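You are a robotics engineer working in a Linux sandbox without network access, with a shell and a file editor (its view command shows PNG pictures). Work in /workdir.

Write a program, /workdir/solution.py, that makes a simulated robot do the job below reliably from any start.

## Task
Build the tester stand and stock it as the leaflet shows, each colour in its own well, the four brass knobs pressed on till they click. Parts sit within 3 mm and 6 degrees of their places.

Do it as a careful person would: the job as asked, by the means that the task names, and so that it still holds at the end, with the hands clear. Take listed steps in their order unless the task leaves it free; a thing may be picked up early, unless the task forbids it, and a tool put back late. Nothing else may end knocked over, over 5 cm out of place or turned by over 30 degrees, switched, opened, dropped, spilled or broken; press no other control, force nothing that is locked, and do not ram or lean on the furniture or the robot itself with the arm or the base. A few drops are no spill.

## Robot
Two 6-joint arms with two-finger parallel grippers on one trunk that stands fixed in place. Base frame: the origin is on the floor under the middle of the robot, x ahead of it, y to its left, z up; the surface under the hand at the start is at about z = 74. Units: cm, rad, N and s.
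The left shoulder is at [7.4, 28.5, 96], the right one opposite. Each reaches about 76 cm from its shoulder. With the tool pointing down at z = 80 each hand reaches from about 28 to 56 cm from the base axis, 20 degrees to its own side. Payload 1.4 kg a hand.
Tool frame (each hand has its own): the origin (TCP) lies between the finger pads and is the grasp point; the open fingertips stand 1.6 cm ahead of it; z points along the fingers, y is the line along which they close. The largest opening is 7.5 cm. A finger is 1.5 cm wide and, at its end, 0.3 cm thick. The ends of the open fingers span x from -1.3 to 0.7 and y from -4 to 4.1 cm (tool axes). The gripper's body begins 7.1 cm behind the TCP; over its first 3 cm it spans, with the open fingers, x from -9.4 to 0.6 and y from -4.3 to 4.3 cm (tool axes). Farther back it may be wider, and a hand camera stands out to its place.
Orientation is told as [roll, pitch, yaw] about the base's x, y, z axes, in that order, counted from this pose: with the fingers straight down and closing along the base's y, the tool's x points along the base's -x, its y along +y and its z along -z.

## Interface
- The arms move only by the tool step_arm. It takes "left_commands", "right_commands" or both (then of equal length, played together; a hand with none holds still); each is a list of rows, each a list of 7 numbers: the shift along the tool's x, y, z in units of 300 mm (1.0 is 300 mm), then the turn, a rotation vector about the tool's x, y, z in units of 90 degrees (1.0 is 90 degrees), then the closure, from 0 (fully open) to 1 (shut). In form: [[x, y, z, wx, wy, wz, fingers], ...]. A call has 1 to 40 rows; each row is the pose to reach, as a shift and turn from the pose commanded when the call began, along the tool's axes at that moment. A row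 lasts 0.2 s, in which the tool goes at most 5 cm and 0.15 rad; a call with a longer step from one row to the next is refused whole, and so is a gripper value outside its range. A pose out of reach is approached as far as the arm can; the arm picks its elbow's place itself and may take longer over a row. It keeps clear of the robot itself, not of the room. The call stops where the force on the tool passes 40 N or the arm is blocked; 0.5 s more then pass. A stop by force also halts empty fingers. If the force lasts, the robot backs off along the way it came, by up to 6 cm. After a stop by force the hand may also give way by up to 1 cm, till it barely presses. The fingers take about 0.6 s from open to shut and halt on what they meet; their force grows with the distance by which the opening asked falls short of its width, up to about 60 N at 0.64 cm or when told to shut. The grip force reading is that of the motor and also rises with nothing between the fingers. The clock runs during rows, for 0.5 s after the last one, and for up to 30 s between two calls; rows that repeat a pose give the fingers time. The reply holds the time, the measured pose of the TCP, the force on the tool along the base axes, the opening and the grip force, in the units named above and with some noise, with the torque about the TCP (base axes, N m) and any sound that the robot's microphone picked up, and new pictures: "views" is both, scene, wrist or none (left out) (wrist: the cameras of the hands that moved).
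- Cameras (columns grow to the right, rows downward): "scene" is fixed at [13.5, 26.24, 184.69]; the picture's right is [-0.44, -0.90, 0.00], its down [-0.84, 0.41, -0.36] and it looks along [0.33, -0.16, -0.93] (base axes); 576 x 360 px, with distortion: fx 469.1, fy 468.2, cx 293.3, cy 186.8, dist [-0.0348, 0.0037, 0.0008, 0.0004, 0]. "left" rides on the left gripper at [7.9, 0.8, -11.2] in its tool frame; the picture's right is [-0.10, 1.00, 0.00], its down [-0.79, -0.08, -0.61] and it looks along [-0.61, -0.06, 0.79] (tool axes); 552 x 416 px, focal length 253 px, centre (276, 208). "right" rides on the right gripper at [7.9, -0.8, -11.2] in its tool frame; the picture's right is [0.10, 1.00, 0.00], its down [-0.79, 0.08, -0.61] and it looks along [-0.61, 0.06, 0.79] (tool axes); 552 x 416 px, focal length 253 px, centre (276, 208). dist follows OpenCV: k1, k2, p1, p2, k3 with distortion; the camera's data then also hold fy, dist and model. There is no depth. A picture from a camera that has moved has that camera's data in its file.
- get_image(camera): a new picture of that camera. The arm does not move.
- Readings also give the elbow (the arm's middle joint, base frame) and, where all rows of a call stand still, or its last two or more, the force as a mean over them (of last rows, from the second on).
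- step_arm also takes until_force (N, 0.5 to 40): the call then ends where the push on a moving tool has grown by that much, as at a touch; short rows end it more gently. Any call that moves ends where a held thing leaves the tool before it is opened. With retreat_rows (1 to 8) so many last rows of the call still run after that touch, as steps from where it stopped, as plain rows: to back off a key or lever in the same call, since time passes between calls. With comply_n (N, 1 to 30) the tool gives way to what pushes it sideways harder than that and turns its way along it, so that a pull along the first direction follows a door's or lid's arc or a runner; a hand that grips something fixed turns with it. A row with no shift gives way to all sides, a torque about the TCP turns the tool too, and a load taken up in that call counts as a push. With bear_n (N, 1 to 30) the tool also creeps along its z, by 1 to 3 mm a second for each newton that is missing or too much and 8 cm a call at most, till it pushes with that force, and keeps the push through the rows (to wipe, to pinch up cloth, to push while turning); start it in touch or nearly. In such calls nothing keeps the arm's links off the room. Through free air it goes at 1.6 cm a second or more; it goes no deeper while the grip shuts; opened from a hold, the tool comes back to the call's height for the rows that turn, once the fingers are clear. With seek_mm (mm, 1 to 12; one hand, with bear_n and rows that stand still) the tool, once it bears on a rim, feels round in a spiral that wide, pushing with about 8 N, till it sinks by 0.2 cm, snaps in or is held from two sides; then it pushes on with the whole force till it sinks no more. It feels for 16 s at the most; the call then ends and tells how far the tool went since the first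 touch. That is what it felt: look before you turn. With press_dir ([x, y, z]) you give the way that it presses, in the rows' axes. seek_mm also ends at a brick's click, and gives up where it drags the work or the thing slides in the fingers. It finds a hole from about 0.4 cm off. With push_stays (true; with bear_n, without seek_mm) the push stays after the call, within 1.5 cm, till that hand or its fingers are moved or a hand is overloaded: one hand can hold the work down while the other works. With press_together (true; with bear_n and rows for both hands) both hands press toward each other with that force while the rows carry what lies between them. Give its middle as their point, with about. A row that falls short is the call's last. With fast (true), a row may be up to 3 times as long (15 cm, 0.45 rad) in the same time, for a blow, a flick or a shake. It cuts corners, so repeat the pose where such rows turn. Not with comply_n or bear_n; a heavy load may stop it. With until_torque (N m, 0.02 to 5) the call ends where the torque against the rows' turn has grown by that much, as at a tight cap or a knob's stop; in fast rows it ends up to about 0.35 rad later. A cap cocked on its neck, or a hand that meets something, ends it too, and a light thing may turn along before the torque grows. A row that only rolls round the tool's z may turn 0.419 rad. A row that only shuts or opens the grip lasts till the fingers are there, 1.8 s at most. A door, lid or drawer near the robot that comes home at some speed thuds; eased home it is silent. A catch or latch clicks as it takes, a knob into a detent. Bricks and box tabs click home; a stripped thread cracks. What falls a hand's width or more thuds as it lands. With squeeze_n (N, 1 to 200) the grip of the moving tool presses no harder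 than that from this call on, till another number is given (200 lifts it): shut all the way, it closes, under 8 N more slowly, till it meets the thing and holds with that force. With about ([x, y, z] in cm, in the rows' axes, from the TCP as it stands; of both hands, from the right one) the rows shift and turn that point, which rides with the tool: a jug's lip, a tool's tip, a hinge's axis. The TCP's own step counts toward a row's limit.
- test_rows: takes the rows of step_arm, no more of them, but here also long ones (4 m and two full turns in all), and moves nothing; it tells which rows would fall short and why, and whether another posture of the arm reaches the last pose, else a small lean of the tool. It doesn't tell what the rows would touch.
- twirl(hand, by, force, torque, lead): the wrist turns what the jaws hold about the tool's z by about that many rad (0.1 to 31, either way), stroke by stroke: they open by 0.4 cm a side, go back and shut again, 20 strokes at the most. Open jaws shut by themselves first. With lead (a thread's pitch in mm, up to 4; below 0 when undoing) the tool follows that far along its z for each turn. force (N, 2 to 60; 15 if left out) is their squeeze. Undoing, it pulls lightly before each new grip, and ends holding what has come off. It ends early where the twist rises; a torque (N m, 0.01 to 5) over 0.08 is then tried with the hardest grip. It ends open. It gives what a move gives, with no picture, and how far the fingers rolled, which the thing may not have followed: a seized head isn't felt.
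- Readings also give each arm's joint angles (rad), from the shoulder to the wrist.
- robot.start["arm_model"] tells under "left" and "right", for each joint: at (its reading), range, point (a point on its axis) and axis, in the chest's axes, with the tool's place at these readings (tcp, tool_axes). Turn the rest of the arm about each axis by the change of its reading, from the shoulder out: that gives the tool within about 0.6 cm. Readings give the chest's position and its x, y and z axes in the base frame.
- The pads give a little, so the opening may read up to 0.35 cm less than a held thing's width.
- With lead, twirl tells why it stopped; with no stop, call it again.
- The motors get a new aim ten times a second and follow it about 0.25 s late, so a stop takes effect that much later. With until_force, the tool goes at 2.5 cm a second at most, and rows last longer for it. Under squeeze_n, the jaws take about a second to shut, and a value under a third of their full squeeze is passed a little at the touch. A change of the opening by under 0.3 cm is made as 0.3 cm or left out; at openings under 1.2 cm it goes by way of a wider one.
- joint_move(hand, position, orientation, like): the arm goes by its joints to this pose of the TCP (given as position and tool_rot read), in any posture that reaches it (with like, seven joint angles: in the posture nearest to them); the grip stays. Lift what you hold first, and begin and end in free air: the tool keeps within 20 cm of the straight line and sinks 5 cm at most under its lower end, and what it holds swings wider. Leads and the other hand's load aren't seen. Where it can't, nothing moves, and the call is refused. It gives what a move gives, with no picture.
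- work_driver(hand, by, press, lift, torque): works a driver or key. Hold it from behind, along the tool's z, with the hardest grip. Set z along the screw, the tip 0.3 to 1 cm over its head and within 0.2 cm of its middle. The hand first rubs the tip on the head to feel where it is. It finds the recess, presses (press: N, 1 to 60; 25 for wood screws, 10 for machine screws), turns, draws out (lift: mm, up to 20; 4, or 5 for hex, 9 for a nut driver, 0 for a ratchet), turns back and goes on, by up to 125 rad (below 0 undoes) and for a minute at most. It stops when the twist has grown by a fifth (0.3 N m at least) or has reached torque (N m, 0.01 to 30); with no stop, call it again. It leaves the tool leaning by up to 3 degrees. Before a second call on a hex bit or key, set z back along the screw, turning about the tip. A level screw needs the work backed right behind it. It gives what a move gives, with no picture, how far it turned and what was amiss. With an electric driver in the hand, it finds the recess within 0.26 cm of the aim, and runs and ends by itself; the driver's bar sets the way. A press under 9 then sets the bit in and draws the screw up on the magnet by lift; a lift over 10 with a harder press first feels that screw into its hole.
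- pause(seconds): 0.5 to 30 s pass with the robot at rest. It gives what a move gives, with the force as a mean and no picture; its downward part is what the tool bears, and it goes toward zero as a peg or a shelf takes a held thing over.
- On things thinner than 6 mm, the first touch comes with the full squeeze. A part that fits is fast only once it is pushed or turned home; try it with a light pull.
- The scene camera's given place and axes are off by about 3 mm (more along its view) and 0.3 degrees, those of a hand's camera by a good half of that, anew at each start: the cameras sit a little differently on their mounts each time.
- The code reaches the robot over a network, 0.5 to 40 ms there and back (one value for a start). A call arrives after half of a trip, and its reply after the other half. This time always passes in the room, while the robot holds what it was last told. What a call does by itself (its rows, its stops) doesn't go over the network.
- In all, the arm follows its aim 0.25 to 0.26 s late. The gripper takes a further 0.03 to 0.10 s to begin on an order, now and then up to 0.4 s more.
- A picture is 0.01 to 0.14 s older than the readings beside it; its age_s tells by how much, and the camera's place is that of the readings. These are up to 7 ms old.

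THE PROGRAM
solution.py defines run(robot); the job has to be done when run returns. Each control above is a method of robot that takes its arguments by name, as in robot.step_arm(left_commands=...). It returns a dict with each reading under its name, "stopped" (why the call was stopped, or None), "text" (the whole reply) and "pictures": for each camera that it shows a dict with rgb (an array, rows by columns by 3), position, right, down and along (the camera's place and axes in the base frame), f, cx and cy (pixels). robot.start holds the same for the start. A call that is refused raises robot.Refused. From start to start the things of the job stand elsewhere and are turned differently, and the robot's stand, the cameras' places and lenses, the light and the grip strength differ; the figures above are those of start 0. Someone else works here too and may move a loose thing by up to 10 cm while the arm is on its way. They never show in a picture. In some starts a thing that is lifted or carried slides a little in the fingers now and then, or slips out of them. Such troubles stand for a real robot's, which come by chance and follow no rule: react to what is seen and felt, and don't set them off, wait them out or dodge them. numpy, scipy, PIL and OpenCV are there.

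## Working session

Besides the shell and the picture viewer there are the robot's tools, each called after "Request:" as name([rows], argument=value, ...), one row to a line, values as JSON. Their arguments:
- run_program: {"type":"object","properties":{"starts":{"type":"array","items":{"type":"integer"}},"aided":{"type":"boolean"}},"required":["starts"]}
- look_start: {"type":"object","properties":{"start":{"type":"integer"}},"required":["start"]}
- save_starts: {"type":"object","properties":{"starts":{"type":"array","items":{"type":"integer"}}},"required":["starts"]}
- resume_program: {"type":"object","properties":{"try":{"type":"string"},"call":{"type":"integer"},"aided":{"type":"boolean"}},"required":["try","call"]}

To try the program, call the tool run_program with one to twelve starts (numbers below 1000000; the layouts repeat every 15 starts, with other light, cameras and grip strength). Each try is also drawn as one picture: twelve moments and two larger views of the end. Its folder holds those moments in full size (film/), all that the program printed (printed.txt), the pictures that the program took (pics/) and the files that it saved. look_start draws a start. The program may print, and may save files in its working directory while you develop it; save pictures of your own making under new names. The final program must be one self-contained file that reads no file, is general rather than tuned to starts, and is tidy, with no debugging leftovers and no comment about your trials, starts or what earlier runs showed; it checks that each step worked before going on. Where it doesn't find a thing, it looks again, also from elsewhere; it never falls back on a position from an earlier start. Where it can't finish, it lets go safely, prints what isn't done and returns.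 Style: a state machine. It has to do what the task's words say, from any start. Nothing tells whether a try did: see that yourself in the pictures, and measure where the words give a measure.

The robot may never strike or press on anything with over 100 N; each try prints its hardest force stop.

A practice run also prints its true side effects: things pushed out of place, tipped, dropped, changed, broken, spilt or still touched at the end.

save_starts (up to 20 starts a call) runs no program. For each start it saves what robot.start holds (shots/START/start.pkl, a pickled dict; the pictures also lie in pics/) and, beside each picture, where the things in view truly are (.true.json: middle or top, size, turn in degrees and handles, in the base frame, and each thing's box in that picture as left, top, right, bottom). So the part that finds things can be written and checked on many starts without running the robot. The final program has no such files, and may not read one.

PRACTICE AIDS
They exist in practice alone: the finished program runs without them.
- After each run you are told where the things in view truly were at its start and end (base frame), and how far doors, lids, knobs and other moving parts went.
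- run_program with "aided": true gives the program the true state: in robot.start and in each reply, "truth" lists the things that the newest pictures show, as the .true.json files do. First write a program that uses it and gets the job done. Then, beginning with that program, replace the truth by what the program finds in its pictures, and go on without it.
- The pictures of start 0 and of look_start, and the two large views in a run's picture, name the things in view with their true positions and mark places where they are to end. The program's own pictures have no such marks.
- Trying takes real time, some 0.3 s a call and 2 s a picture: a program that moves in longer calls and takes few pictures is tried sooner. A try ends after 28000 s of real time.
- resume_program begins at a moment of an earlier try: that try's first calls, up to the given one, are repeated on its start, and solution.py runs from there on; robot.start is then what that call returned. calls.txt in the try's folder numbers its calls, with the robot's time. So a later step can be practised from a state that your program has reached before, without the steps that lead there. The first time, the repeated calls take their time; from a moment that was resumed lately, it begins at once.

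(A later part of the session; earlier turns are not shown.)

```bash
cd /workdir && cat src/55_scene.py src/57_steps.py
```

```text
# ---------------------------------------------------------------- the things on the table

INKS = {"green": (0.25, 0.43, 0.25), "orange": (0.7, 0.42, 0.25), "blue": (0.19, 0.27, 0.52),
        "pink": (0.72, 0.46, 0.55), "purple": (0.29, 0.2, 0.4), "red": (0.52, 0.19, 0.19)}
SEATED = spreads((0.05, 0.05, 0.03), (0.3, 0.3, 0.4))


def sliding(distance, degrees):
    return spreads((distance, distance, 0), (0, 0, degrees))


class Seat:
    """A place on a carrier (None for the table), and how deep a thing goes into it."""

    def __init__(self, carrier, place, depth=0.0):
        self.carrier, self.place, self.depth = carrier, place, depth

    @property
    def pose(self):
        return self.place if self.carrier is None else self.carrier.pose @ self.place

    @property
    def guides(self):
        """The things that have to be seen to know where the seat is."""
        return [self.carrier] if self.carrier else []


class ShelfSeat(Seat):
    """A pair of pins, wherever the panels stand in their slots."""

    def __init__(self, base, panels, pin, hole_x):
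        self.carrier, self.panels, self.pin, self.hole_x, self.depth = base, panels, pin, hole_x, PIN

    @property
    def place(self):
        right, left = (apply(panel.place, (self.pin[0], 0, self.pin[1])) for panel in self.panels)
        across = left - right
        return frame(rot_z(np.arctan2(-across[0], across[1])), (left + right) / 2) @ shift(-self.hole_x)

    @property
    def guides(self):
        return self.panels


class Scene:
    def __init__(self, belief):
        self.belief, self.things = belief, []
        self.base = self.add("base", BASE, BASE_GRIP)
        self.rack = self.add("rack", RACK, RACK_GRIP)
        self.panels = [self.add("side panel", PANEL, PANEL_GRIP, Seat(self.rack, shift(0, y, 0.6), 1.4)) for y in POCKET_YS]
        self.board = self.add("name board", BOARD, BOARD_GRIP, Seat(self.rack, shift(-1.5, 4.2, 0.4), 1.6))
        self.upper = self.add("slotted shelf", SLOTTED_SHELF, SLOTTED_GRIP)
        self.lower = self.add("plain shelf", PLAIN_SHELF, PLAIN_GRIP)
        self.tray = self.add("tray", TRAY)
        self.knobs = [self.add("knob", KNOB, KNOB_GRIP, Seat(self.tray, shift(-2.2, y, TRAY_TOP))) for y in TRAY_YS]
        self.holders = [self.add("blotter holder", HOLDER, HOLDER_GRIP, Seat(self.tray, shift(2.2, y, 0.6), PEG)) for y in TRAY_YS]
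        self.easel = self.add("easel", EASEL)
        self.leaflet = self.add("leaflet", LEAFLET).put(self.easel, shift(z=0.55) @ frame(rot_y(rad(30))), spreads(0, 0))
        self.testers = {colour: self.add(f"{colour} tester", tester_bottle(colour), TESTER_GRIP) for colour in INKS}
        self.jar = self.add("jar", JAR, JAR_GRIP)

    def add(self, name, shape, grip=None, seat=None):
        thing = Thing(self.belief, name, shape, grip)
        self.things.append(thing)
        if seat:
            thing.put(seat.carrier, seat.place, SEATED).seat = seat
        return thing

    def group(self, first, without=()):
        """A thing and all that rests on it."""
        return [first] + [t for part in self.things if part.carrier is first and part not in without for t in self.group(part, without)]

    def known(self, without=()):
        return [t for t in self.things if t.known and t not in without]

    def on_table(self):
        return [t for t in self.things if t.carrier is None]

    def missing(self):
        return [t for t in self.on_table() if not t.known]

    def room_around(self, thing, poses):
        """The gap between the thing, were it at each of the poses, and all that doesn't rest on it."""
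        low, high = thing.shape.low, thing.shape.high
        points = apply(poses, lattice(*(np.linspace(a, b, int((b - a) / 2) + 3) for a, b in zip(low[:2], high[:2])), 0.7))
        return clearance(points, np.zeros(points.shape[1]), self.known(without=self.group(thing)))

    def find(self, picture, thing):
        """Searches the picture for a thing standing anywhere on the table; True if it is there."""
        before = thing.carrier, thing.place
        small = thing.shape.high[1] < 3
        step, yaws = (0.5, 0) if small else (1.0, rad(np.arange(-48, 49, 6)))
        places = flat(*grid(np.arange(21, 68 if small else 80, step), np.arange(-62, 58, step), yaws))
        thing.put(None, flat(0, 0), spreads(0, 0))
        best, best_merit = None, 0
        for place in likely_places(picture, self.group(thing), places):
            thing.place = place
            if self.room_around(thing, place[None])[0] < -0.65:
                continue
            fit = Fit(picture, self.group(thing), self.known(), sliding(0.6 * step, 3)).run()
            tint = fit.tint() or 0
            merit = (fit.share + tint - thing.shape.crisp - 0.45) * fit.count
            if fit.count > 0.2 * len(fit.edges) + 30 and fit.share > thing.shape.crisp and tint > 0.35 and merit > best_merit:
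                best, best_merit = (place, fit), merit
        if best is None:
            thing.put(*before, sliding(0.5, 2))
            return False
        thing.place = best[0]
        best[1].accept(sliding(4, 15))
        thing.seat, thing.home = None, thing.pose
        return True

    def slacks(self, thing):
        """How far the thing may have gone unnoticed: as a rule, and after a mishap."""
        if thing.carrier is None:
            return sliding(0.02, 0.08), sliding(0.6, 3)
        if isinstance(thing.carrier, Thing):
            return spreads(0.005, 0.02), spreads(0.25, 2.5)
        to_own = adjoint(inv(thing.place) @ frame(p=PINCH))
        return [to_own @ spreads((cm, 0.1 * cm, cm), (degrees / 8, degrees, degrees / 8)) @ to_own.T for cm, degrees in ((0.02, 0.2), (0.5, 8))]

    def observe(self, picture, group, needed):
        """Fits a group to the picture: True if it is there, False if it plainly isn't, None if that can't be told."""
        crisp, verdict = group[0].shape.crisp, None
        for slack in self.slacks(group[0]):
            fit = Fit(picture, group, self.known(), slack)
            if fit.count < (14 if needed else 40):
                break
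            fit.run()
            if fit.share > crisp - 0.07 and fit.surprise < 4.5:
                fit.accept()
                return True
            if fit.share < crisp - 0.25 or (fit.tint() or 1) < 0.15:
                verdict = False
            elif not needed:
                break
        return verdict

    def study(self, picture, needed=()):
        """Corrects the camera and all things in sight, the needed ones each by itself. Returns those that were seen."""
        roots = [t for t in self.on_table() if t.known]
        parts = [t for t in needed if t.carrier is not None]
        seen = []
        for thing in roots + parts:
            verdict = self.observe(picture, self.group(thing, parts), thing in needed)
            if verdict or verdict is False and thing.carrier is None and self.find(picture, thing):
                seen.append(thing)
        return seen

    def read_plan(self, picture):
        """The testers in the order of the leaflet's plan, or None unless its colours are plain to see."""
        fit = Fit(picture, [self.leaflet], self.known(), spreads(0.1, 0.3)).run()
        dots = np.array([*PLAN_DOTS, BLANK_PAPER])
        pixels = picture.pixels(apply(fit.relative, dots[:, None] + lattice(0, (-0.08, 0, 0.08), (-0.08, 0, 0.08))))
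        if not picture.shows(pixels).all() or not fit.unhidden(dots, fit.solids).all():
            return None
        colours = picture.colour[picture.index(pixels)].mean(1)
        misses = norm(chroma(colours[:-1] / colours[-1])[:, None] - chroma(np.array(list(INKS.values()))), axis=2)
        rows, order = linear_sum_assignment(misses ** 2)
        return [self.testers[list(INKS)[i]] for i in order] if misses[rows, order].max() < 0.13 else None


# ---------------------------------------------------------------- the steps, and making them possible

LIFT, EASY_ENOUGH, SHOVE_COST = 1.0, 3.0, 2.0
MAY_STAY_CM, MAY_STAY_TURN = 4.2, rad(26)


class Step:
    """Putting one thing into its seat; with a stopover, it may change hands there."""

    def __init__(self, thing, seat, stopover=None, clicks=False):
        self.thing, self.seat, self.stopover, self.clicks, self.mishaps = thing, seat, stopover, clicks, 0

    @property
    def sites(self):
        depth = self.thing.seat.depth if self.thing.seat else 0.0
        return [(self.thing.pose, depth + LIFT), (self.seat.pose, self.seat.depth + LIFT)]

    def error(self):
        """How far the thing is from its seat, in cm and degrees; a round thing may face any way."""
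        off = inv(self.seat.pose) @ self.thing.pose
        return norm(off[:3, 3]), np.degrees(tilt_of(off) if self.thing.grip.round else norm(rotvec(off[:3, :3])))


def leaflet_steps(scene, testers):
    base, (right, left) = scene.base, scene.panels
    left_slot, right_slot = (Seat(base, shift(SLOT_X, y, BASE_TOP - PANEL_DEPTH), PANEL_DEPTH) for y in SIDE_YS)
    pins = [Seat(panel, shift(x, 0, z + SHELF_TOP), PIN - SHELF_TOP) for x, z in PINS[::-1] for panel in (left, right)]
    wells = [Seat(shelf, shift(x, y, SHELF_TOP - WELL_DEPTH), WELL_DEPTH)
             for shelf, x in ((scene.upper, UPPER_WELL_X), (scene.lower, 0)) for y in WELL_YS]
    holes = [Seat(base, shift(FRONT_ROW_X, y, BASE_TOP - PEG), PEG) for y in HOLDER_YS]
    return [Step(right, right_slot, stopover=left_slot), Step(left, left_slot),
            Step(scene.lower, ShelfSeat(base, scene.panels, PINS[0], 0)),
            Step(scene.upper, ShelfSeat(base, scene.panels, PINS[1], UPPER_HOLE_X)),
            *(Step(knob, pin, clicks=True) for knob, pin in zip(scene.knobs, pins)),
            Step(scene.board, Seat(scene.upper, shift(BOARD_SLOT_X, 0, SHELF_TOP - BOARD_DEPTH), BOARD_DEPTH)),
            *map(Step, testers, wells), *map(Step, scene.holders, holes),
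            Step(scene.jar, Seat(base, shift(FRONT_ROW_X, JAR_Y, BASE_TOP - JAR_DEPTH), JAR_DEPTH))]


def grasp_for(arms, scene, step):
    return best_grasp(arms, step.thing, [(*site, scene.known(without=[step.thing])) for site in step.sites])


def astray(thing, poses):
    """Whether the thing would be too far from where it was found to be left there."""
    off = inv(thing.home) @ poses
    return (norm(off[..., :2, 3], axis=-1) > MAY_STAY_CM) | (np.abs(yaw_of(off)) > MAY_STAY_TURN)


def slide(start, end, shares):
    """Poses on the table between two others."""
    shares = np.asarray(shares)[..., None]
    turn = wrap(yaw_of(end) - yaw_of(start))
    return frame(rot_z(yaw_of(start) + shares[..., 0] * turn), start[..., :3, 3] * (1 - shares) + end[..., :3, 3] * shares)


class Shove:
    """Sliding something over the table to a new pose."""

    def __init__(self, arms, scene, thing, pose):
        self.thing, self.pose = thing, pose
        sites = [(thing.pose, 0.4, scene.known(without=[thing])), (pose, 0.4, scene.known(without=scene.group(thing)))]
        self.grasp = best_grasp(arms, thing, sites)


def shove_choices(arms, scene, thing):
    """Poses to which a thing on the table might be slid, the present one first, and the cost of each."""
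    if thing.grip is None or thing.grip.round:
        return thing.pose[None], np.zeros(1)
    dx, dy, turn = grid((0, 2, -2, -3.8, -6.5, -10), (0, -1.5, 1.5, -3.5, 3.5, 6.5), (0, -6, 6, -14, 14, -24, 24, -38, 38))
    poses = flat(thing.pose[0, 3] + dx, thing.pose[1, 3] + dy, yaw_of(thing.pose) + rad(turn))
    room = np.minimum(*(scene.room_around(thing, slide(thing.pose, poses, np.full(len(poses), share))) for share in (0.5, 1)))
    costs = SHOVE_COST + np.hypot(dx, dy) / 8 + np.abs(turn) / (20 if thing is scene.base else 50)
    if thing in (scene.base, scene.rack):
        costs += (4 if thing is scene.base else 1.5) * SHOVE_COST * astray(thing, poses)
    holds, others = thing.grip.poses, scene.known(without=[thing])
    costs += np.min([awkwardness(arm, thing.pose @ holds, 0.4, thing.grip.opening, others)
                     + awkwardness(arm, poses[:, None] @ holds, 0.4, thing.grip.opening) for arm in arms], (0, 2))
    costs[0] = 0
    free = (room >= min(1.5, room[0])) & np.isfinite(costs)
    return poses[free], costs[free]


def helpful_shove(arms, scene, step, present_cost):
    """A shove of the part, of what it stands in or of the base that makes the step worth the while; or None."""
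    def cost_with(places):
        before = [root.place for root in roots]
        for root, place in zip(roots, places):
            root.place = place
        cost = grasp_for(arms, scene, step).cost
        for root, place in zip(roots, before):
            root.place = place
        return cost

    grip, ends = step.thing.grip, (step.thing.root, step.seat.carrier.root)
    roots = list(dict.fromkeys(ends))
    choices = [shove_choices(arms, scene, root) for root in roots]
    holds = grip.spins[::4, None] @ grip.poses
    tables = [[price[:, None] + sum(awkwardness(arm, (poses @ inv(root.pose) @ pose)[:, None, None] @ holds, lift, grip.opening).min(1)
                                    for end, (pose, lift) in zip(ends, step.sites) if end is root)
               for root, (poses, price) in zip(roots, choices)] for arm in arms]
    for _ in range(60):
        totals = np.array([grip.costs + sum(table.min(0) for table in own) for own in tables])
        arm, hold = np.unravel_index(totals.argmin(), totals.shape)
        picks = [table[:, hold].argmin() for table in tables[arm]]
        if not totals[arm, hold] < present_cost:
            break
        if not any(picks):
            tables[arm][0][0, hold] = np.inf
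            continue
        which = np.flatnonzero(picks)[0]
        shove = Shove(arms, scene, roots[which], choices[which][0][picks[which]])
        if shove.grasp.cost < 6 and cost_with([poses[pick] for (poses, _), pick in zip(choices, picks)]) < min(present_cost - SHOVE_COST, 8):
            return shove
        for own in tables:
            own[which][picks[which]] = np.inf
    return None
```

```bash
cd /workdir && cat src/60_arm.py src/90_job.py
```

```text
# ---------------------------------------------------------------- moving the arms

HAND_MIDDLE = (-3.0, 0.0, -10.0)
HAND_CORNERS = [(8.9, 0, -12.3), (0, 2, -1), (0, -2, -1)]
TRUNK = Shape(boxes=[(-20, -70, 0, 15.5, 70, 86)], rods=[(x, y, 6.0, 80, 100) for x, y, _ in SHOULDER.values()])


class Trouble(Exception):
    """Something did not go as it should."""


class Arm(Limb):
    """A soft arm: a joint only moves while its command leads it by enough to overcome its friction."""

    STIFFNESS = np.array([80.0, 80.0, 80.0, 10.0, 10.0, 10.0])
    FRICTION = np.array([4.3, 1.7, 12, 8.6, 10.5, 10.6]) / 1000
    FRICTION_PER_CM = np.array([0, 0.48, 0, 0.8, 0.6, 0]) / 1000
    SMALLEST_STEP = np.array([2.5, 4, 4, 3, 3, 3]) / 1000
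    RUN_UP = np.array([7, 8, 8, 14, 14, 12]) / 1000

    def __init__(self, body, side):
        super().__init__(body.belief, side)
        self.body, self.drift = body, np.zeros(6)
        self.command = self.load = self.white = None
        self.closure, self.synced = 0.0, False

    @property
    def other(self):
        return self.body.right if self.side == "left" else self.body.left

    def spheres(self, q, width, load):
        """Centres (a row for each set of joints) and radii of spheres that cover arm, hand and load."""
        own = hand_spheres(width)
        if load and self.load:
            points = apply(self.load.place, self.load.shape.edges[::4, :3])
            own = np.vstack([own, np.c_[points, np.full(len(points), 0.1)]])
        centres = np.concatenate([apply(self.pose_at(q), own[:, :3]), link_spheres(self.side, q + self.offsets) + self.mount], -2)
        return centres, np.r_[own[:, 3], np.full(5, LINK_RADIUS)]

    def clearance(self, q, things, width=None, load=True, cap=3.0, other_at=()):
        """The least gap, at each set of joints, to the table, the things and the other arm at the joints given for it."""
        centres, radii = self.spheres(q, self.width if width is None else width, load)
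        gaps = np.minimum(clearance(centres, radii, [t for t in things if t is not self.load], cap), (centres[..., 2] - radii).min(1) - TABLE)
        corners = apply(forward(self.side, q), HAND_CORNERS)
        gaps = np.minimum(gaps, TRUNK.distance(corners.reshape(-1, 3)).reshape(len(q), -1).min(1) - 2.6)
        for joints in other_at:
            theirs, sizes = self.other.spheres(joints, self.other.width, True)
            mine, others = ((r > 0.9) | (np.arange(len(r)) % 5 == 0) for r in (radii, sizes))
            apart = norm(centres[:, mine, None] - theirs[others], axis=-1) - radii[mine, None] - sizes[others]
            gaps = np.minimum(gaps, apart.min((1, 2)) - 2.0)
        return gaps

    def rows(self, commands):
        back = inv(forward(self.side, self.command))
        scale = np.repeat([30, np.pi / 2], 3)
        return [[*map(float, untwist(back @ forward(self.side, q)) / scale), self.closure] for q in commands]

    def play(self, commands, **options):
        """Sends joint commands, a row for each and more where a step would be too long."""
        rows = [self.command]
        for q in commands:
            q = within_reach(q)
            step = untwist(inv(forward(self.side, rows[-1])) @ forward(self.side, q))
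            parts = int(max(norm(step[:3]) / 4.3, norm(step[3:]) / 0.13)) + 1
            rows += list(np.linspace(rows[-1], q, parts + 1)[1:])
        for first in range(1, len(rows), 40):
            chunk = rows[first:first + 40]
            reply = self.body.call("step_arm", **{f"{self.side}_commands": self.rows(chunk)}, **options)
            self.command = chunk[-1]
            if reply["stopped"] or "out of reach" in reply["text"]:
                self.command, self.synced = self.q, False
                raise Trouble(f"the {self.side} arm {reply['stopped'] or 'fell short'}")
        return reply

    def sync(self):
        """Sets the command anew, in free air, so that it is known exactly."""
        command = within_reach(self.command_for(self.q), 0.03)
        T = forward(self.side, command)
        angles = Rotation.from_matrix(T[:3, :3] @ TOOL_DOWN).as_euler("xyz")
        try:
            self.body.call("joint_move", hand=self.side, position=T[:3, 3].tolist(), orientation=angles.tolist())
            self.command, self.synced = command, True
        except self.body.robot.Refused:
            pass

    def lead_against(self, q, force, point):
        """The lead with which the joints exert a force at a point."""
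        return force @ self.jacobian(q, point)[:3] / 100 / self.STIFFNESS

    def command_for(self, q, heading=0):
        """The command that brings the joints to q when they come with the signs of heading; for zero, that keeps them there."""
        pose = self.pose_at(q)
        levers = np.abs(self.jacobian(q, apply(pose, HAND_MIDDLE))[2])
        command = q + self.drift + np.sign(heading) * (self.FRICTION + self.FRICTION_PER_CM * levers)
        if self.load:
            command += self.lead_against(q, self.load.grip.weight * UP, apply(pose @ self.load.place, self.load.shape.middle))
        return command

    def lever(self, point):
        """How far a point on the tool sinks for a radian of the shoulder."""
        return -self.jacobian(self.q, point)[2, 1]

    def follow(self, path, rest=2):
        """Takes the joints through a path; those with next to nothing to do stay where they are."""
        path = np.vstack([self.q, path])
        idle = np.abs(path - self.q).max(0) < self.SMALLEST_STEP
        path[:, idle] = self.q[idle]
        commands = [self.command_for(q, q - before) for before, q in zip(path, path[1:])]
        return self.play(commands + commands[-1:] * rest)

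    def approach(self, goal):
        """Backs off the joints that have to move and brings them in from their usual side; learns from what they miss."""
        moving = (goal != self.q).astype(float)
        run_up = self.RUN_UP * moving
        self.play([self.command_for(goal - run_up, -moving)] * 2
                  + [self.command_for(goal - share * run_up, moving) for share in (1, 0.5, 0, 0, 0)])
        self.drift += 0.4 * moving * np.clip(goal - self.q, -self.RUN_UP * 2, self.RUN_UP * 2)

    def straight(self, pose, pace=0.6, rest=2):
        """Moves the tool along a straight line, by pace cm a row."""
        start = self.pose
        step = untwist(inv(start) @ pose)
        count = int(max(norm(step[:3]), 25 * norm(step[3:])) / pace) + 1
        path = self.joints_for(np.array([start @ twist(step * share) for share in np.arange(1, count + 1) / count]))
        if joint_room(path).min() < -0.1:
            raise Trouble(f"the {self.side} arm can't reach")
        return self.follow(path, rest)

    def travel(self, goal, things):
        if not self.synced:
            self.sync()
        stops = route(self, goal, things)
        path = []
        for start, end in zip(stops, stops[1:]):
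            count = int(sweep(self, start, end) / 2.6 + 2.5)
            shares = np.arange(1, count + 1) / count
            path += list(start + np.outer(shares - 0.6 * np.sin(2 * np.pi * shares) / (2 * np.pi), end - start))
        self.follow(path, rest=3)

    def nearest(self, rider, goal, leeway, free):
        """The joints that bring a frame riding on the tool nearest to the goal when only the free ones move, and the miss in leeways."""
        q = self.q.copy()
        for _ in range(3):
            T = self.pose_at(q) @ rider
            miss = untwist(inv(T) @ goal) / leeway
            J = block_diag(T[:3, :3].T, T[:3, :3].T) @ self.jacobian(q, T[:3, 3]) / leeway[:, None]
            q[free] += np.linalg.pinv(J[:, free]) @ miss
        return q, norm(miss)

    def miss(self, rider, goal, leeway, hover):
        """How far the rider is off the goal; from a hover, how far it would be once the shoulder alone had lowered it."""
        height = (self.pose @ rider - goal)[2, 3]
        if hover and not 0.35 * hover < height < 1.8 * hover:
            return np.inf
        return self.nearest(rider, goal, leeway, [1] if hover else [])[1]

    def aim(self, rider, goal, leeway, hover=0.0):
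        """Works at the miss until it is small, with no more joints than need be, since each comes to rest a little at random."""
        for attempt in range(10):
            if self.miss(rider, goal, leeway, hover) < 1 + 0.06 * attempt:
                break
            for free in ([0, 4, 5], [3], [0, 3, 4, 5], [1, 2, 3], [0, 1, 2, 3, 4, 5]):
                q, miss = self.nearest(rider, goal, leeway, sorted({*free, 1}) if hover else free)
                if miss < 0.7:
                    break
            if hover:
                q[1] -= hover / self.lever(goal[:3, 3])
                if 1 not in free and abs(q[1] - self.q[1]) * self.lever(goal[:3, 3]) < 0.4 * hover:
                    q[1] = self.q[1]
            self.approach(q)

    def bear(self, goal, force, point, rows=2):
        """Heads for the goal, and exerts a force at a point on the tool once there."""
        heading = np.where(np.abs(goal - self.q) < self.SMALLEST_STEP, 0, goal - self.q)
        command = self.command_for(goal, heading) + self.lead_against(goal, force, point)
        self.play([(self.command + command) / 2] + [command] * (rows - 1))

    def sink(self, landing, rider, depth, force):
        """Lowers the shoulder to the landing, then goes straight down for as long as that gains depth. Returns the depth."""
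        top = self.pose_at(landing)
        point = (top @ rider)[:3, 3]
        self.follow([(self.q + landing) / 2, landing + np.eye(6)[1] * 0.2 / self.lever(point)], rest=0)
        before, gone = -np.inf, ((top - self.pose) @ rider)[2, 3]
        while gone - before > 0.06 and gone < depth + 0.3:
            self.bear(self.joints_for(shift(z=-gone - 0.45) @ top), -force * UP, point)
            before, gone = gone, ((top - self.pose) @ rider)[2, 3]
        return gone

    def drag(self, poses):
        """Takes the tool through poses against friction, adding to each joint's lead what it falls short."""
        extra, most = np.zeros(6), np.array([7, 7, 5, 3, 3, 1.5]) / self.STIFFNESS
        for goal in self.joints_for(poses):
            command = self.command_for(goal, goal - self.q) + extra
            self.play([(self.command + command) / 2, command, command])
            extra = np.clip(extra + 0.6 * (goal - self.q), -most, most)

    def rest(self, rows=1, **options):
        """Takes the strain off the joints."""
        return self.play([self.command_for(self.q)] * rows, **options)

    def set_opening(self, width):
        """The opening that the fingers are to take with the next rows."""
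        self.closure = max(0.0, 1 - width / 7.5)

    def shut(self, squeeze):
        self.closure = 1.0
        self.rest(6, squeeze_n=squeeze)


class Body:
    """Both arms and the line to the robot."""

    def __init__(self, robot, belief):
        self.robot, self.belief, self.clicks = robot, belief, 0
        self.left, self.right = self.arms = Arm(self, "left"), Arm(self, "right")
        self.read(robot.start)
        for arm in self.arms:
            arm.command = arm.q

    def read(self, reply):
        for arm in self.arms:
            arm.read(reply)
        self.clicks += "click" in reply["text"]
        return reply

    def call(self, control, **arguments):
        return self.read(getattr(self.robot, control)(**arguments))

    def picture(self, data, arm):
        picture = Picture(data, arm, arm.white)
        picture.block_fingers(arm.other, 5)
        centres, radii = arm.other.spheres(arm.other.q, arm.other.width, False)
        picture.block_spheres(centres[radii > 0.9], radii[radii > 0.9] + 0.6)
        arm.white = picture.white
        return picture

    def pictures(self, *arms):
        reply = self.call("step_arm", views="wrist", **{f"{arm.side}_commands": arm.rows([arm.command]) for arm in arms})
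        return [self.picture(reply["pictures"][arm.side], arm) for arm in arms]


# ---------------------------------------------------------------- the job

VIEWS = [(29, 30, 101, 0, 12), (42, 30, 98, 0, 28), (34, 10, 98, -15, 20), (30, 42, 100, 25, 25), (24, 14, 102, -40, 8)]
GRASP_LEEWAY = np.r_[0.2, 0.13, 0.16, rad([1.5, 3.0, 1.5])]
HOVER, MOST_MISHAPS = 0.9, 5


class State(Enum):
    SURVEY = auto()
    READ_LEAFLET = auto()
    PLAN = auto()
    SHOVE = auto()
    PICK = auto()
    CARRY = auto()
    ALIGN = auto()
    INSERT = auto()
    PRESS = auto()
    RELEASE = auto()
    RECOVER = auto()
    FINISH = auto()
    DONE = auto()


def view_joints(arm, view):
    x, y, z, yaw, pitch = view
    return arm.joints_for(tool_pose((x, MIRROR[arm.side] * y, z), MIRROR[arm.side] * rad(yaw), rad(pitch)))


def seat_leeway(thing):
    """How exactly a thing has to be lined up with its seat, as a twist about the middle of its underside."""
    x, y, _ = thing.shape.high
    return np.r_[0.07, 0.07, 0.02, np.minimum([0.12 / y, 0.12 / x], rad(1.5)), rad(10) if thing.grip.round else min(0.05 / max(x, y), rad(2))]


class Job:
    """A state machine: each state is the method of the same name, which returns the next state."""

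    def __init__(self, robot):
        self.belief = Belief()
        self.body, self.scene = Body(robot, self.belief), Scene(self.belief)
        self.arms, self.state = self.body.arms, State.SURVEY
        self.steps = self.step = self.grasp = self.shoving = self.spin = self.trouble = None

    def run(self):
        while self.state is not State.DONE:
            try:
                self.state = getattr(self, self.state.name.lower())()
            except Trouble as trouble:
                self.trouble = trouble
                self.state = State.RECOVER

    # ---- helpers

    @property
    def arm(self):
        return self.grasp.arm

    def look(self, arms, *needed):
        pictures = self.body.pictures(*arms)
        seen = [thing for picture in pictures for thing in self.scene.study(picture, needed)]
        for thing in needed:
            if thing not in seen:
                raise Trouble(f"the {thing.name} isn't to be seen")
        return pictures

    def travel(self, arm, goal):
        if arm.clearance(goal[None], [], other_at=[arm.other.q])[0] < 1.5 < arm.clearance(goal[None], [])[0]:
            arm.other.travel(view_joints(arm.other, VIEWS[0]), self.scene.known())
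        arm.travel(goal, self.scene.known())

    def entry(self):
        """The held thing's pose as it is about to go into its seat."""
        return shift(z=self.step.seat.depth) @ self.step.seat.pose @ self.spin

    def post_watcher(self):
        """Puts the idle hand where its camera sees the seat from another side than the working one."""
        step, watcher = self.step, self.arm.other
        source, hold = (pose @ hold for (pose, _), hold in zip(step.sites, self.grasp.holds))
        x, y, _ = step.thing.shape.high
        points = apply(step.seat.pose, lattice((-x, x), (-y, y), step.seat.depth + 0.3))
        bearing = yaw_of(hold[:3, :3] @ TOOL_DOWN)
        bearing = max(bearing + rad(80), -0.3) if watcher.side == "right" else min(bearing - rad(80), 0.3)
        if abs(bearing) > rad(100):
            bearing = 0.0
        planned = self.arm.joints_for(np.array([source, backed(hold, 6), hold]))
        goal = viewpoint(watcher, points, bearing, 35, 22, self.scene.known(), planned)
        watcher.set_opening(7.5)
        self.travel(watcher, view_joints(watcher, VIEWS[0]) if goal is None else goal)

    def take_hold(self):
        arm, thing, hold = self.arm, self.grasp.thing, self.grasp.holds[0]
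        planned = thing.pose
        arm.set_opening(thing.grip.opening)
        self.travel(arm, arm.joints_for(backed(planned @ hold, STAND_OFF)))
        self.look([arm], thing)
        if norm((thing.pose - planned)[:3, 3]) > 2.0:
            raise Trouble(f"the {thing.name} has been moved")
        arm.straight(thing.pose @ hold, pace=0.9)
        for _ in range(2):
            arm.aim(frame(p=PINCH), thing.pose @ hold @ frame(p=PINCH), GRASP_LEEWAY)
            self.look([arm], thing)
            if arm.miss(frame(p=PINCH), thing.pose @ hold @ frame(p=PINCH), GRASP_LEEWAY, 0) < 2:
                break
        arm.shut(thing.grip.squeeze)
        if not thing.grip.size - 0.55 < arm.width < thing.grip.size + 0.3:
            raise Trouble(f"the fingers didn't close on the {thing.name}")

    def let_go(self, arm, opening):
        arm.rest()
        arm.set_opening(opening)
        arm.rest(3)
        arm.straight(backed(arm.pose, STAND_OFF), pace=0.9)

    # ---- states

    def survey(self):
        for view in VIEWS:
            arms = [arm for arm in self.arms if arm.clearance(view_joints(arm, view)[None], self.scene.known())[0] > 2.5]
            for arm in arms:
                self.travel(arm, view_joints(arm, view))
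            for picture in self.look(arms):
                for thing in self.scene.missing():
                    self.scene.find(picture, thing)
            if not self.scene.missing() and view is not VIEWS[0]:
                return State.READ_LEAFLET if self.steps is None else State.PLAN
        raise Trouble("can't find the " + ", ".join(thing.name for thing in self.scene.missing()))

    def read_leaflet(self):
        scene = self.scene
        for distance, slope in ((22, 25), (25, 35), (21, 15), (30, 30)):
            dots = apply(scene.leaflet.pose @ shift(-0.2), [*PLAN_DOTS, BLANK_PAPER])
            arm = self.body.right if dots[0, 1] < 0 else self.body.left
            goal = viewpoint(arm, dots, yaw_of(scene.easel.pose), slope, distance, scene.known())
            if goal is not None:
                self.travel(arm, goal)
                picture, = self.look([arm])
                testers = scene.read_plan(picture) or scene.find(picture, scene.easel) and scene.read_plan(picture)
                if testers:
                    self.steps = leaflet_steps(scene, testers)
                    return State.PLAN
        raise Trouble("can't read the leaflet")

    def plan(self):
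        if not self.steps:
            return State.FINISH
        step = self.step = self.steps[0]
        self.grasp = grasp_for(self.arms, self.scene, step)
        if self.grasp.cost > EASY_ENOUGH:
            if step.stopover:
                self.steps.insert(0, Step(step.thing, step.stopover))
                step.stopover = None
                return State.PLAN
            self.shoving = helpful_shove(self.arms, self.scene, step, self.grasp.cost)
            if self.shoving:
                return State.SHOVE
        if not np.isfinite(self.grasp.cost):
            raise Trouble(f"the {step.thing.name} is out of reach")
        return State.PICK

    def shove(self):
        self.grasp, thing = self.shoving.grasp, self.shoving.thing
        self.take_hold()
        arm, start = self.arm, thing.pose
        hold = inv(start) @ arm.pose
        length = sweep(arm, arm.q, arm.joints_for(self.shoving.pose @ hold))
        shares = np.r_[np.linspace(0, 1, int(length / 1.5) + 3)[1:], 1, 1]
        arm.drag(slide(start, self.shoving.pose, shares) @ hold)
        moved = arm.pose @ inv(hold)
        thing.put(None, flat(*moved[:2, 3], yaw_of(moved)), sliding(0.6, 3))
        self.let_go(arm, thing.grip.opening)
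        self.look([arm], thing)
        return State.PLAN

    def pick(self):
        self.post_watcher()
        self.take_hold()
        arm, thing = self.arm, self.step.thing
        lift = self.step.sites[0][1]
        thing.pinched_by(arm, self.grasp.holds[0])
        arm.load = thing
        arm.straight(shift(z=lift + 0.5) @ arm.pose, pace=0.4, rest=1)
        self.look([arm], thing)
        return State.CARRY

    def carry(self):
        arm, thing, seat = self.arm, self.step.thing, self.step.seat
        holds = seat.pose @ thing.grip.spins @ inv(thing.place)
        costs = awkwardness(arm, holds, seat.depth + LIFT, thing.grip.opening, self.scene.known())
        self.spin = thing.grip.spins[costs.argmin()]
        self.travel(arm, arm.joints_for(backed(self.entry() @ inv(thing.place), 4.0)))
        self.look(self.arms, thing, *seat.guides)
        arm.straight(shift(z=HOVER + 0.3) @ self.entry() @ inv(thing.place), pace=0.8)
        return State.ALIGN

    def align(self):
        arm, thing = self.arm, self.step.thing
        leeway = seat_leeway(thing)
        for good_enough in (1.3, 1.5, 1.8, 2.1, 2.5, 3.0):
            arm.aim(thing.place, self.entry(), leeway, HOVER)
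            self.look(self.arms, thing, *self.step.seat.guides)
            if arm.miss(thing.place, self.entry(), leeway, HOVER) < good_enough:
                return State.INSERT
        raise Trouble(f"can't line up the {thing.name}")

    def insert(self):
        arm, thing, seat = self.arm, self.step.thing, self.step.seat
        landing, _ = arm.nearest(thing.place, self.entry(), seat_leeway(thing), [1])
        depth = arm.sink(landing, thing.place, seat.depth, 2.0)
        if depth < 0.45 * seat.depth:
            raise Trouble(f"the {thing.name} didn't go in")
        return State.PRESS if self.step.clicks else State.RELEASE

    def press(self):
        arm, thing = self.arm, self.step.thing
        clicks, goal = self.body.clicks, arm.joints_for(shift(z=-0.2) @ arm.pose)
        for force in range(6, 34, 4):
            arm.bear(goal, -force * UP, thing.pose[:3, 3], rows=3)
            if self.body.clicks > clicks:
                arm.bear(goal, -force / 3 * UP, thing.pose[:3, 3])
                return State.RELEASE
        raise Trouble("the knob didn't click")

    def release(self):
        arm, step, thing = self.arm, self.step, self.step.thing
        thing.hand_over(step.seat.carrier)
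        arm.load, thing.seat = None, step.seat
        thing.loosen(spreads(0.1, 1.0))
        self.let_go(arm, thing.grip.opening)
        self.look(self.arms, thing, *step.seat.guides)
        distance, degrees = step.error()
        if distance > 0.6 or degrees > 5:
            raise Trouble(f"the {thing.name} isn't seated")
        self.steps.pop(0)
        return State.PLAN

    def recover(self):
        print("Not done:", self.trouble)
        return State.DONE

    def finish(self):
        for arm in self.arms:
            self.travel(arm, view_joints(arm, VIEWS[0]))
        return State.DONE


def run(robot):
    Job(robot).run()
```

```bash
cd /workdir && for f in dev/build.py dev/hooks.py dev/R.py dev/ov.py dev/truecam.py tmp/x4.py; do echo "### $f"; cat $f; done; ls runs; ls runs/019_start13 | head -20
```

```text
### dev/build.py
# build.py [final] [stop=N] [from=RUN:CALL] [extra=file] [nopics]
import sys,glob,base64,os
os.chdir('/workdir'); A=dict((a.split('=')+[1])[:2] for a in sys.argv[1:])
s=''.join(open(f).read() for f in sorted(glob.glob('src/*.py')))
if 'final' not in A:
    s+=open('dev/hooks.py').read()
    if 'stop' in A: s+=f"STOP_AT = {A['stop']}\n"
    if 'nopics' in A: s+="SAVE_PICS = False\n"
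    if 'from' in A:
        run,c=A['from'].split(':'); f=max(glob.glob(f'runs/{run}/s{int(c):04d}_*.pkl'),key=lambda f:('_plan' in f,os.path.getmtime(f))); print(f)
        s+=f"SNAPSHOT, FIRST_CALL = {base64.b64encode(open(f,'rb').read())!r}, {c}\n"
    if 'extra' in A: s+=open(A['extra']).read()
open('solution.py','w').write(s); compile(s,'solution.py','exec'); print(len(s.split('\n')),'lines')
### dev/hooks.py


# ======================= development hooks (never in the final program)
import pickle, io, os, sys, time, base64, zlib, traceback
np.set_printoptions(precision=2, suppress=True, linewidth=200)
DEV = dict(calls=0, t=0.0, job=None, fits=[], truth=None, n=0, rec=[])
LOGF = None
def log(*a):
    global LOGF
    if LOGF is None: LOGF = open('log.txt', 'w')
    print(*a, file=LOGF, flush=True)
def mr(q): return np.round(np.asarray(q) * 1000).astype(int)
def tw(x): return np.r_[x[:3] * 10, np.degrees(x[3:])].round(1)
_call = Body.call
def call(self, control, **kw):
    DEV['calls'] += 1
    q0 = {a.side: a.q for a in self.arms}
    r = _call(self, control, **kw)
    DEV['t'] = r['time_s']
    if r.get('pictures'): DEV['truth'] = r.get('truth'); DEV['raw'] = r['pictures']
    who = sys._getframe(1).f_code.co_name
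    if who == 'play':
        f = sys._getframe(2)
        who = f.f_code.co_name
        if who in ('follow', 'bear', 'rest'): who = f.f_back.f_code.co_name + '.' + who
    extra = [l for l in r['text'].split('\n') if 'sound' in l or 'click' in l or 'thud' in l or 'reach' in l or 'short' in l]
    for a in self.arms:
        rows = kw.get(a.side + '_commands')
        if (rows is not None and who != 'pictures' or kw.get('hand') == a.side) and (not DEV.get('quiet') or r['stopped'] or extra):
            log(f"  c{DEV['calls']} {r['time_s']:.1f} {a.side[0]} {who} n{len(rows or [])} dq{mr(a.q - q0[a.side])} p{a.pose[:3, 3]} w{a.width} F{r[a.side + '_contact_force']}", r['stopped'] or '', *extra)
    DEV['rec'].append(dict(n=DEV['calls'], who=who, kw=kw, r={k: v for k, v in r.items() if k not in ('pictures',)}, q={a.side: a.q for a in self.arms}, cmd={a.side: a.command for a in self.arms}))
    return r
Body.call = call
_approach = Arm.approach
def approach(self, goal):
    free = ''.join(str(j) for j in range(6) if goal[j] != self.q[j]); DEV['quiet'] = True
    try: _approach(self, goal)
    finally: DEV['quiet'] = False
    log(f"  c{DEV['calls']} app {free} left{mr(goal - self.q)} {((self.pose_at(goal) - self.pose)[:3, 3] * 10).round(1)} drift{mr(self.drift)}")
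Arm.approach = approach
_miss = Arm.miss
def miss(self, rider, goal, leeway, hover):
    m = _miss(self, rider, goal, leeway, hover)
    if sys._getframe(1).f_code.co_name != 'aim':
        q = self.nearest(rider, goal, leeway, [1] if hover else [])[0]
        log(f"     miss {m:.1f} {tw(untwist(inv(self.pose_at(q) @ rider) @ goal))} h{(self.pose @ rider - goal)[2, 3]:.2f}")
    return m
Arm.miss = miss
_sink = Arm.sink
def sink(self, *a):
    d = _sink(self, *a); log(f"     sunk {d:.2f} of {a[2]}"); return d
Arm.sink = sink
_run = Fit.run
def frun(self):
    _run(self); DEV['fits'].append(self); self.ok = False; self.who = sys._getframe(1).f_code.co_name; return self
Fit.run = frun
_accept = Fit.accept
def accept(self, *a):
    self.ok = True; _accept(self, *a)
Fit.accept = accept
def flush_fits(needed=()):
    pics = {}
    for f in DEV['fits']: pics.setdefault(id(f.picture), []).append(f)
    for fs in pics.values():
        pic = fs[0].picture; side = pic.camera.carrier.side; k = 2
        msg = ('; '.join(f"{'' if f.ok else '!'}{'?' * (f.who == 'find')}{f.thing.name[:7]} {f.share:.2f}/{f.count}/{f.surprise:.1f}" + (f" {tw(f.x)}" if f.thing in needed else '') for f in fs if (f.thing in needed or f.who == 'find' and f.ok or f.who != 'find' and (not f.ok or f.surprise > 3))))
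        if msg: log(f"   pic c{pic.number} {side[0]}:", msg)
        if SAVE_PICS:
            im = cv2.resize(cv2.cvtColor(np.clip(pic.colour * pic.white, 0, 255).astype(np.uint8), cv2.COLOR_RGB2BGR), None, fx=k, fy=k, interpolation=cv2.INTER_CUBIC)
            for f in {f.thing: f for f in fs if f.ok or f.who != 'find'}.values():
                if not len(f.edges): continue
                P, px, n = pic.project(f.relative, f.edges); s = pic.shows(px) & (P[:, 2] > 1)
                if not s.any(): continue
                o, c = pic.nearest_edges(px[s], n[s], 1.5)
                for q, oo, cc in zip(px[s], o, c):
                    cv2.circle(im, tuple(((q + .5) * k - .5).round().astype(int).tolist()), 1, ((0, 255, 0) if f.ok else (255, 255, 0)) if abs(oo) < .8 and cc > .1 else (0, 0, 255), -1)
            cv2.imwrite(f"o{pic.number:04d}{side[0]}{'' if not os.path.exists(f'o{pic.number:04d}{side[0]}.jpg') else 'b'}.jpg", im, [cv2.IMWRITE_JPEG_QUALITY, 88])
    DEV['fits'] = []
_pictures = Body.pictures
def pictures(self, *arms):
    flush_fits()
    P = _pictures(self, *arms)
    for p in P: p.number = DEV['calls']
    if SAVE_PICS: pickle.dump((dumps(DEV['job']), {k: {a: b for a, b in v.items() if a != 'rgb'} for k, v in DEV['raw'].items()}, DEV['truth']), open(f"b{DEV['calls']:04d}.pkl", 'wb'))
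    return P
Body.pictures = pictures
def true_offset(thing, base):
    T = DEV['truth'] or []
    def tp(t):
        m = [u for u in T if u['name'].endswith(t.name)]
        return min(m, key=lambda u: norm(t.pose[:2, 3] - u['centre'][:2])) if m else None
    a, b = tp(thing), tp(base)
    if a and b:
        B = flat(*b['centre'][:2], rad(b['yaw'] + 90)); B = B if abs(yaw_of(B)) < 1.6 else B @ frame(rot_z(np.pi))
        mid = apply(inv(base.pose) @ thing.pose, (thing.shape.low + thing.shape.high) / 2)
        return f"true {apply(inv(B), np.array(a['centre']))} z{a['foot_top_z']} yaw{a['yaw'] - b['yaw']:.0f} est {mid} yaw{np.degrees(yaw_of(inv(base.pose) @ thing.pose)):.1f}"
_look = Job.look
def look(self, arms, *needed):
    try: return _look(self, arms, *needed)
    finally:
        flush_fits(needed)
        if needed and DEV['truth']:
            s = true_offset(needed[0], self.scene.base)
            if s: log('     ', s)
Job.look = look
_error = Step.error
def error(self):
    e = _error(self); log(f"     error {self.thing.name} {tw(untwist(inv(self.seat.pose) @ self.thing.pose))} {np.round(e, 2)}"); return e
Step.error = error
def constants():
    return {k: v for k, v in globals().items() if isinstance(v, (Shape, Grip))}
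def dumps(job):
    names = {id(v): k for k, v in constants().items()}
    names.update({id(t.shape): 'tester:' + c for c, t in job.scene.testers.items()}); names[id(job.body.robot)] = 'robot'
    class P(pickle.Pickler):
        def persistent_id(s, o):
            if isinstance(o, type) and globals().get(o.__name__) is o and o.__module__ == Job.__module__: return 'class:' + o.__name__
            return 'state:' + o.name if isinstance(o, State) else names.get(id(o))
    f = io.BytesIO(); P(f, 2).dump(job); return zlib.compress(f.getvalue())
def loads(data, robot):
    class U(pickle.Unpickler):
        def persistent_load(s, k):
            kind, _, name = k.partition(':')
            return robot if k == 'robot' else tester_bottle(name) if kind == 'tester' else globals()[name] if kind == 'class' else State[name] if kind == 'state' else globals()[k]
    return U(io.BytesIO(zlib.decompress(data))).load()
class Stop(BaseException): pass
def wrap_state(name):
    inner = getattr(Job, name)
    def state(self):
        what = self.steps[0].thing.name if self.steps else ''
        left = len(self.steps) if self.steps is not None else 99
        log(f"== c{DEV['calls']} t{DEV['t']:.0f} {name.upper()} {what} ({left})" + (f" TROUBLE {self.trouble}" if name == 'recover' else ''))
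        open(f"s{DEV['calls']:04d}_{name}.pkl", 'wb').write(dumps(self))
        if name == 'plan' and left <= STOP_AT: raise Stop
        t0 = time.process_time()
        try: nxt = inner(self)
        finally: flush_fits()
        if name == 'plan' and nxt in (State.PICK, State.SHOVE):
            g = self.grasp if nxt is State.PICK else self.shoving.grasp
            log(f"     {g.arm.side} cost {g.cost:.1f} pinch {apply(g.holds[0], PINCH)} pitch {np.degrees(np.arccos(-g.holds[0][2, 2])):.0f} cpu {time.process_time() - t0:.1f}",
                '' if nxt is State.PICK else f"shove {g.thing.name} {tw(untwist(inv(g.thing.pose) @ self.shoving.pose))}")
        if name == 'shove': log(f"     shove left {tw(untwist(inv(self.shoving.thing.pose) @ self.shoving.pose))}")
        if name == 'read_leaflet': log('    ', [s.thing.name for s in self.steps if 'tester' in s.thing.name])
        return nxt
    setattr(Job, name, state)
for _s in State:
    if _s is not State.DONE: wrap_state(_s.name.lower())
def run(robot):
    if SNAPSHOT:
        job = loads(base64.b64decode(SNAPSHOT), robot); job.body.read(robot.start); DEV['calls'] = FIRST_CALL; DEV['t'] = robot.start['time_s']
    else: job = Job(robot)
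    DEV['job'] = job
    try:
        PREPARE(job)
        job.run()
    except Stop: print('stopped for development')
    except Exception: log(traceback.format_exc()); print(traceback.format_exc()[-600:])
    log(f"== end c{DEV['calls']} t{DEV['t']:.0f}")
    pickle.dump(DEV['rec'], open('rec.pkl', 'wb'))
def PREPARE(job): pass
SNAPSHOT, FIRST_CALL, STOP_AT, SAVE_PICS = None, 0, -1, True
### dev/R.py
# offline replay: job,pics,truth = at(run,call)
exec(open('/workdir/dev/S.py').read())
import os,json
exec(open('/workdir/dev/hooks.py').read())
LOGF=sys.stdout; os.makedirs('/workdir/tmp/o',exist_ok=True)
def png_for(d,side,meta):
    for f in sorted(glob.glob(f'{d}/pics/*_{side}.json')):
        j=json.load(open(f))
        if j.get('age_s')==meta.get('age_s') and np.allclose(j['position'],meta['position']): return f[:-4]+'png'
def at(run,call):
    d=f'/workdir/runs/{run}'; data,raw,truth=pickle.load(open(f'{d}/b{call:04d}.pkl','rb')); job=loads(data,None); pics={}
    for side,meta in raw.items():
        arm=getattr(job.body,side); rgb=cv2.cvtColor(cv2.imread(png_for(d,side,meta)),cv2.COLOR_BGR2RGB)
        pics[side]=job.body.picture(dict(meta,rgb=rgb),arm); pics[side].number=call
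    DEV['truth']=truth; DEV['job']=job
    return job,pics,truth
def show(needed=(),scale=.7,cols=2,crop=None):
    os.chdir('/workdir/tmp/o')
    for f in glob.glob('*.jpg'): os.remove(f)
    flush_fits(needed); mont(sorted(glob.glob('*.jpg')),'/workdir/tmp/m.png',scale,cols,crop=crop); os.chdir('/workdir')
### dev/ov.py
# ov.py RUN scale cols call[side] ... : montage of overlays, turned upright
import sys,glob
sys.path.insert(0,'/workdir/dev')
from mont import mont
run=sys.argv[1]; F=[]
for a in sys.argv[4:]:
    n=a.rstrip('lrb'); F+=sorted(glob.glob(f'/workdir/runs/{run}/o{int(n):04d}{a[len(n):]}*.jpg'))
mont(F,'/workdir/tmp/m.png',float(sys.argv[2]),int(sys.argv[3]))
### dev/truecam.py
exec(open('/workdir/dev/R.py').read())
def set_truth(job,T):
    """puts root things at true poses with tiny covariance, camera loose"""
    sc=job.scene; B=job.belief; B.covariance[:]=0; g=lambda n:[t for t in T if t['name'].endswith(n)]; ok=[]
    def tp(t):
        P=flat(*t['centre'][:2],rad(t['yaw']+90)); return P if abs(yaw_of(P))<1.6 else P@frame(rot_z(np.pi))
    for t in sc.things: B.covariance[t.slot,t.slot]=spreads(.02,.1)
    def put(t,P,s=.05): t.put(None,P,sliding(s,.35)); ok.append(t)
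    if g('base'): put(sc.base,tp(g('base')[0]))
    for t in (sc.upper,sc.lower,*sc.testers.values()):
        if g(t.name) and t.carrier is None: put(t,tp(g(t.name)[0]))
    if g('board') and sc.board.carrier is sc.rack: put(sc.rack,tp(g('board')[0])@shift(1.5,-4.2),.1)
    H=[h for h in g('holder')]
    if len(H)==4 and all(h.carrier is sc.tray for h in sc.holders):
        c=np.array([h['centre'][:2] for h in H]); c=c[np.argsort(c[:,1])]; d=c[-1]-c[0]; put(sc.tray,flat(*c.mean(0),np.arctan2(-d[0],d[1]))@shift(-2.2))
    for t in sc.on_table():
        if t not in ok and t.known: t.put(None,t.place,sliding(1.5,3))
    for a in job.arms: B.covariance[a.slot,a.slot]=block_diag(np.eye(6)*1e-10,spreads(.8,2))
    return ok
def truecam(run,call,T0):
    job,P,T=at(run,call); out={}
    ok=set_truth(job,T0)
    for side,pic in P.items():
        arm=getattr(job.body,side); pred=arm.pose; n=0
        for rep in range(2):
          for t in ok:
            f=Fit(pic,job.scene.group(t),job.scene.known())
            if f.count>60:
                f.run()
                if f.share>t.shape.crisp+.03 and f.surprise<5: f.accept(); n+=f.count
        out[side]=(arm.q,arm.pose@arm.camera.place@inv(nominal_mount(side)),pred,n)
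    DEV['fits']=[]
    return out
### tmp/x4.py
def PREPARE(job):
    job.survey(); job.read_leaflet(); sc = job.scene; rng = np.random.default_rng(5)
    pickle.dump(job.body.robot.start['truth'], open('truth0.pkl', 'wb'))
    for k in range(30):
        for arm in job.arms:
            for _ in range(20):
                t = rng.choice([sc.base, sc.base, sc.rack, sc.upper, sc.lower] if arm.side == 'left' else [sc.base, sc.base, sc.tray, sc.tray])
                p = apply(t.pose, rng.uniform(t.shape.low, t.shape.high) * 0.7)[None]
                goal = viewpoint(arm, p, rad(rng.uniform(-50, 50)), rng.uniform(5, 70), rng.uniform(17, 28), sc.known())
                if goal is not None:
                    try: arm.travel(goal, sc.known()); break
                    except Trouble as e: log('trouble', e)
        job.look(job.arms)
    raise Stop
002_start1
003_start0
004_start0
005_start0
006_start0
006_start1
006_start2
007_start0
007_start1
007_start10
007_start11
007_start2
007_start3
007_start4
007_start5
007_start6
007_start7
007_start8
007_start9
008_start0
009_start6
010_start6
011_start6
012_start2
012_start6
013_start2
013_start6
014_start6
015_start3
015_start6
015_start8
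016_start6
017_start12
017_start13
017_start14
017_start6
018_start6
019_start1
019_start13
019_start14
b0005.pkl
b0008.pkl
b0010.pkl
b0013.pkl
b0016.pkl
b0019.pkl
b0022.pkl
b0025.pkl
b0028.pkl
b0031.pkl
b0034.pkl
b0037.pkl
b0040.pkl
b0043.pkl
b0046.pkl
b0049.pkl
b0052.pkl
b0055.pkl
b0058.pkl
b0061.pkl
```

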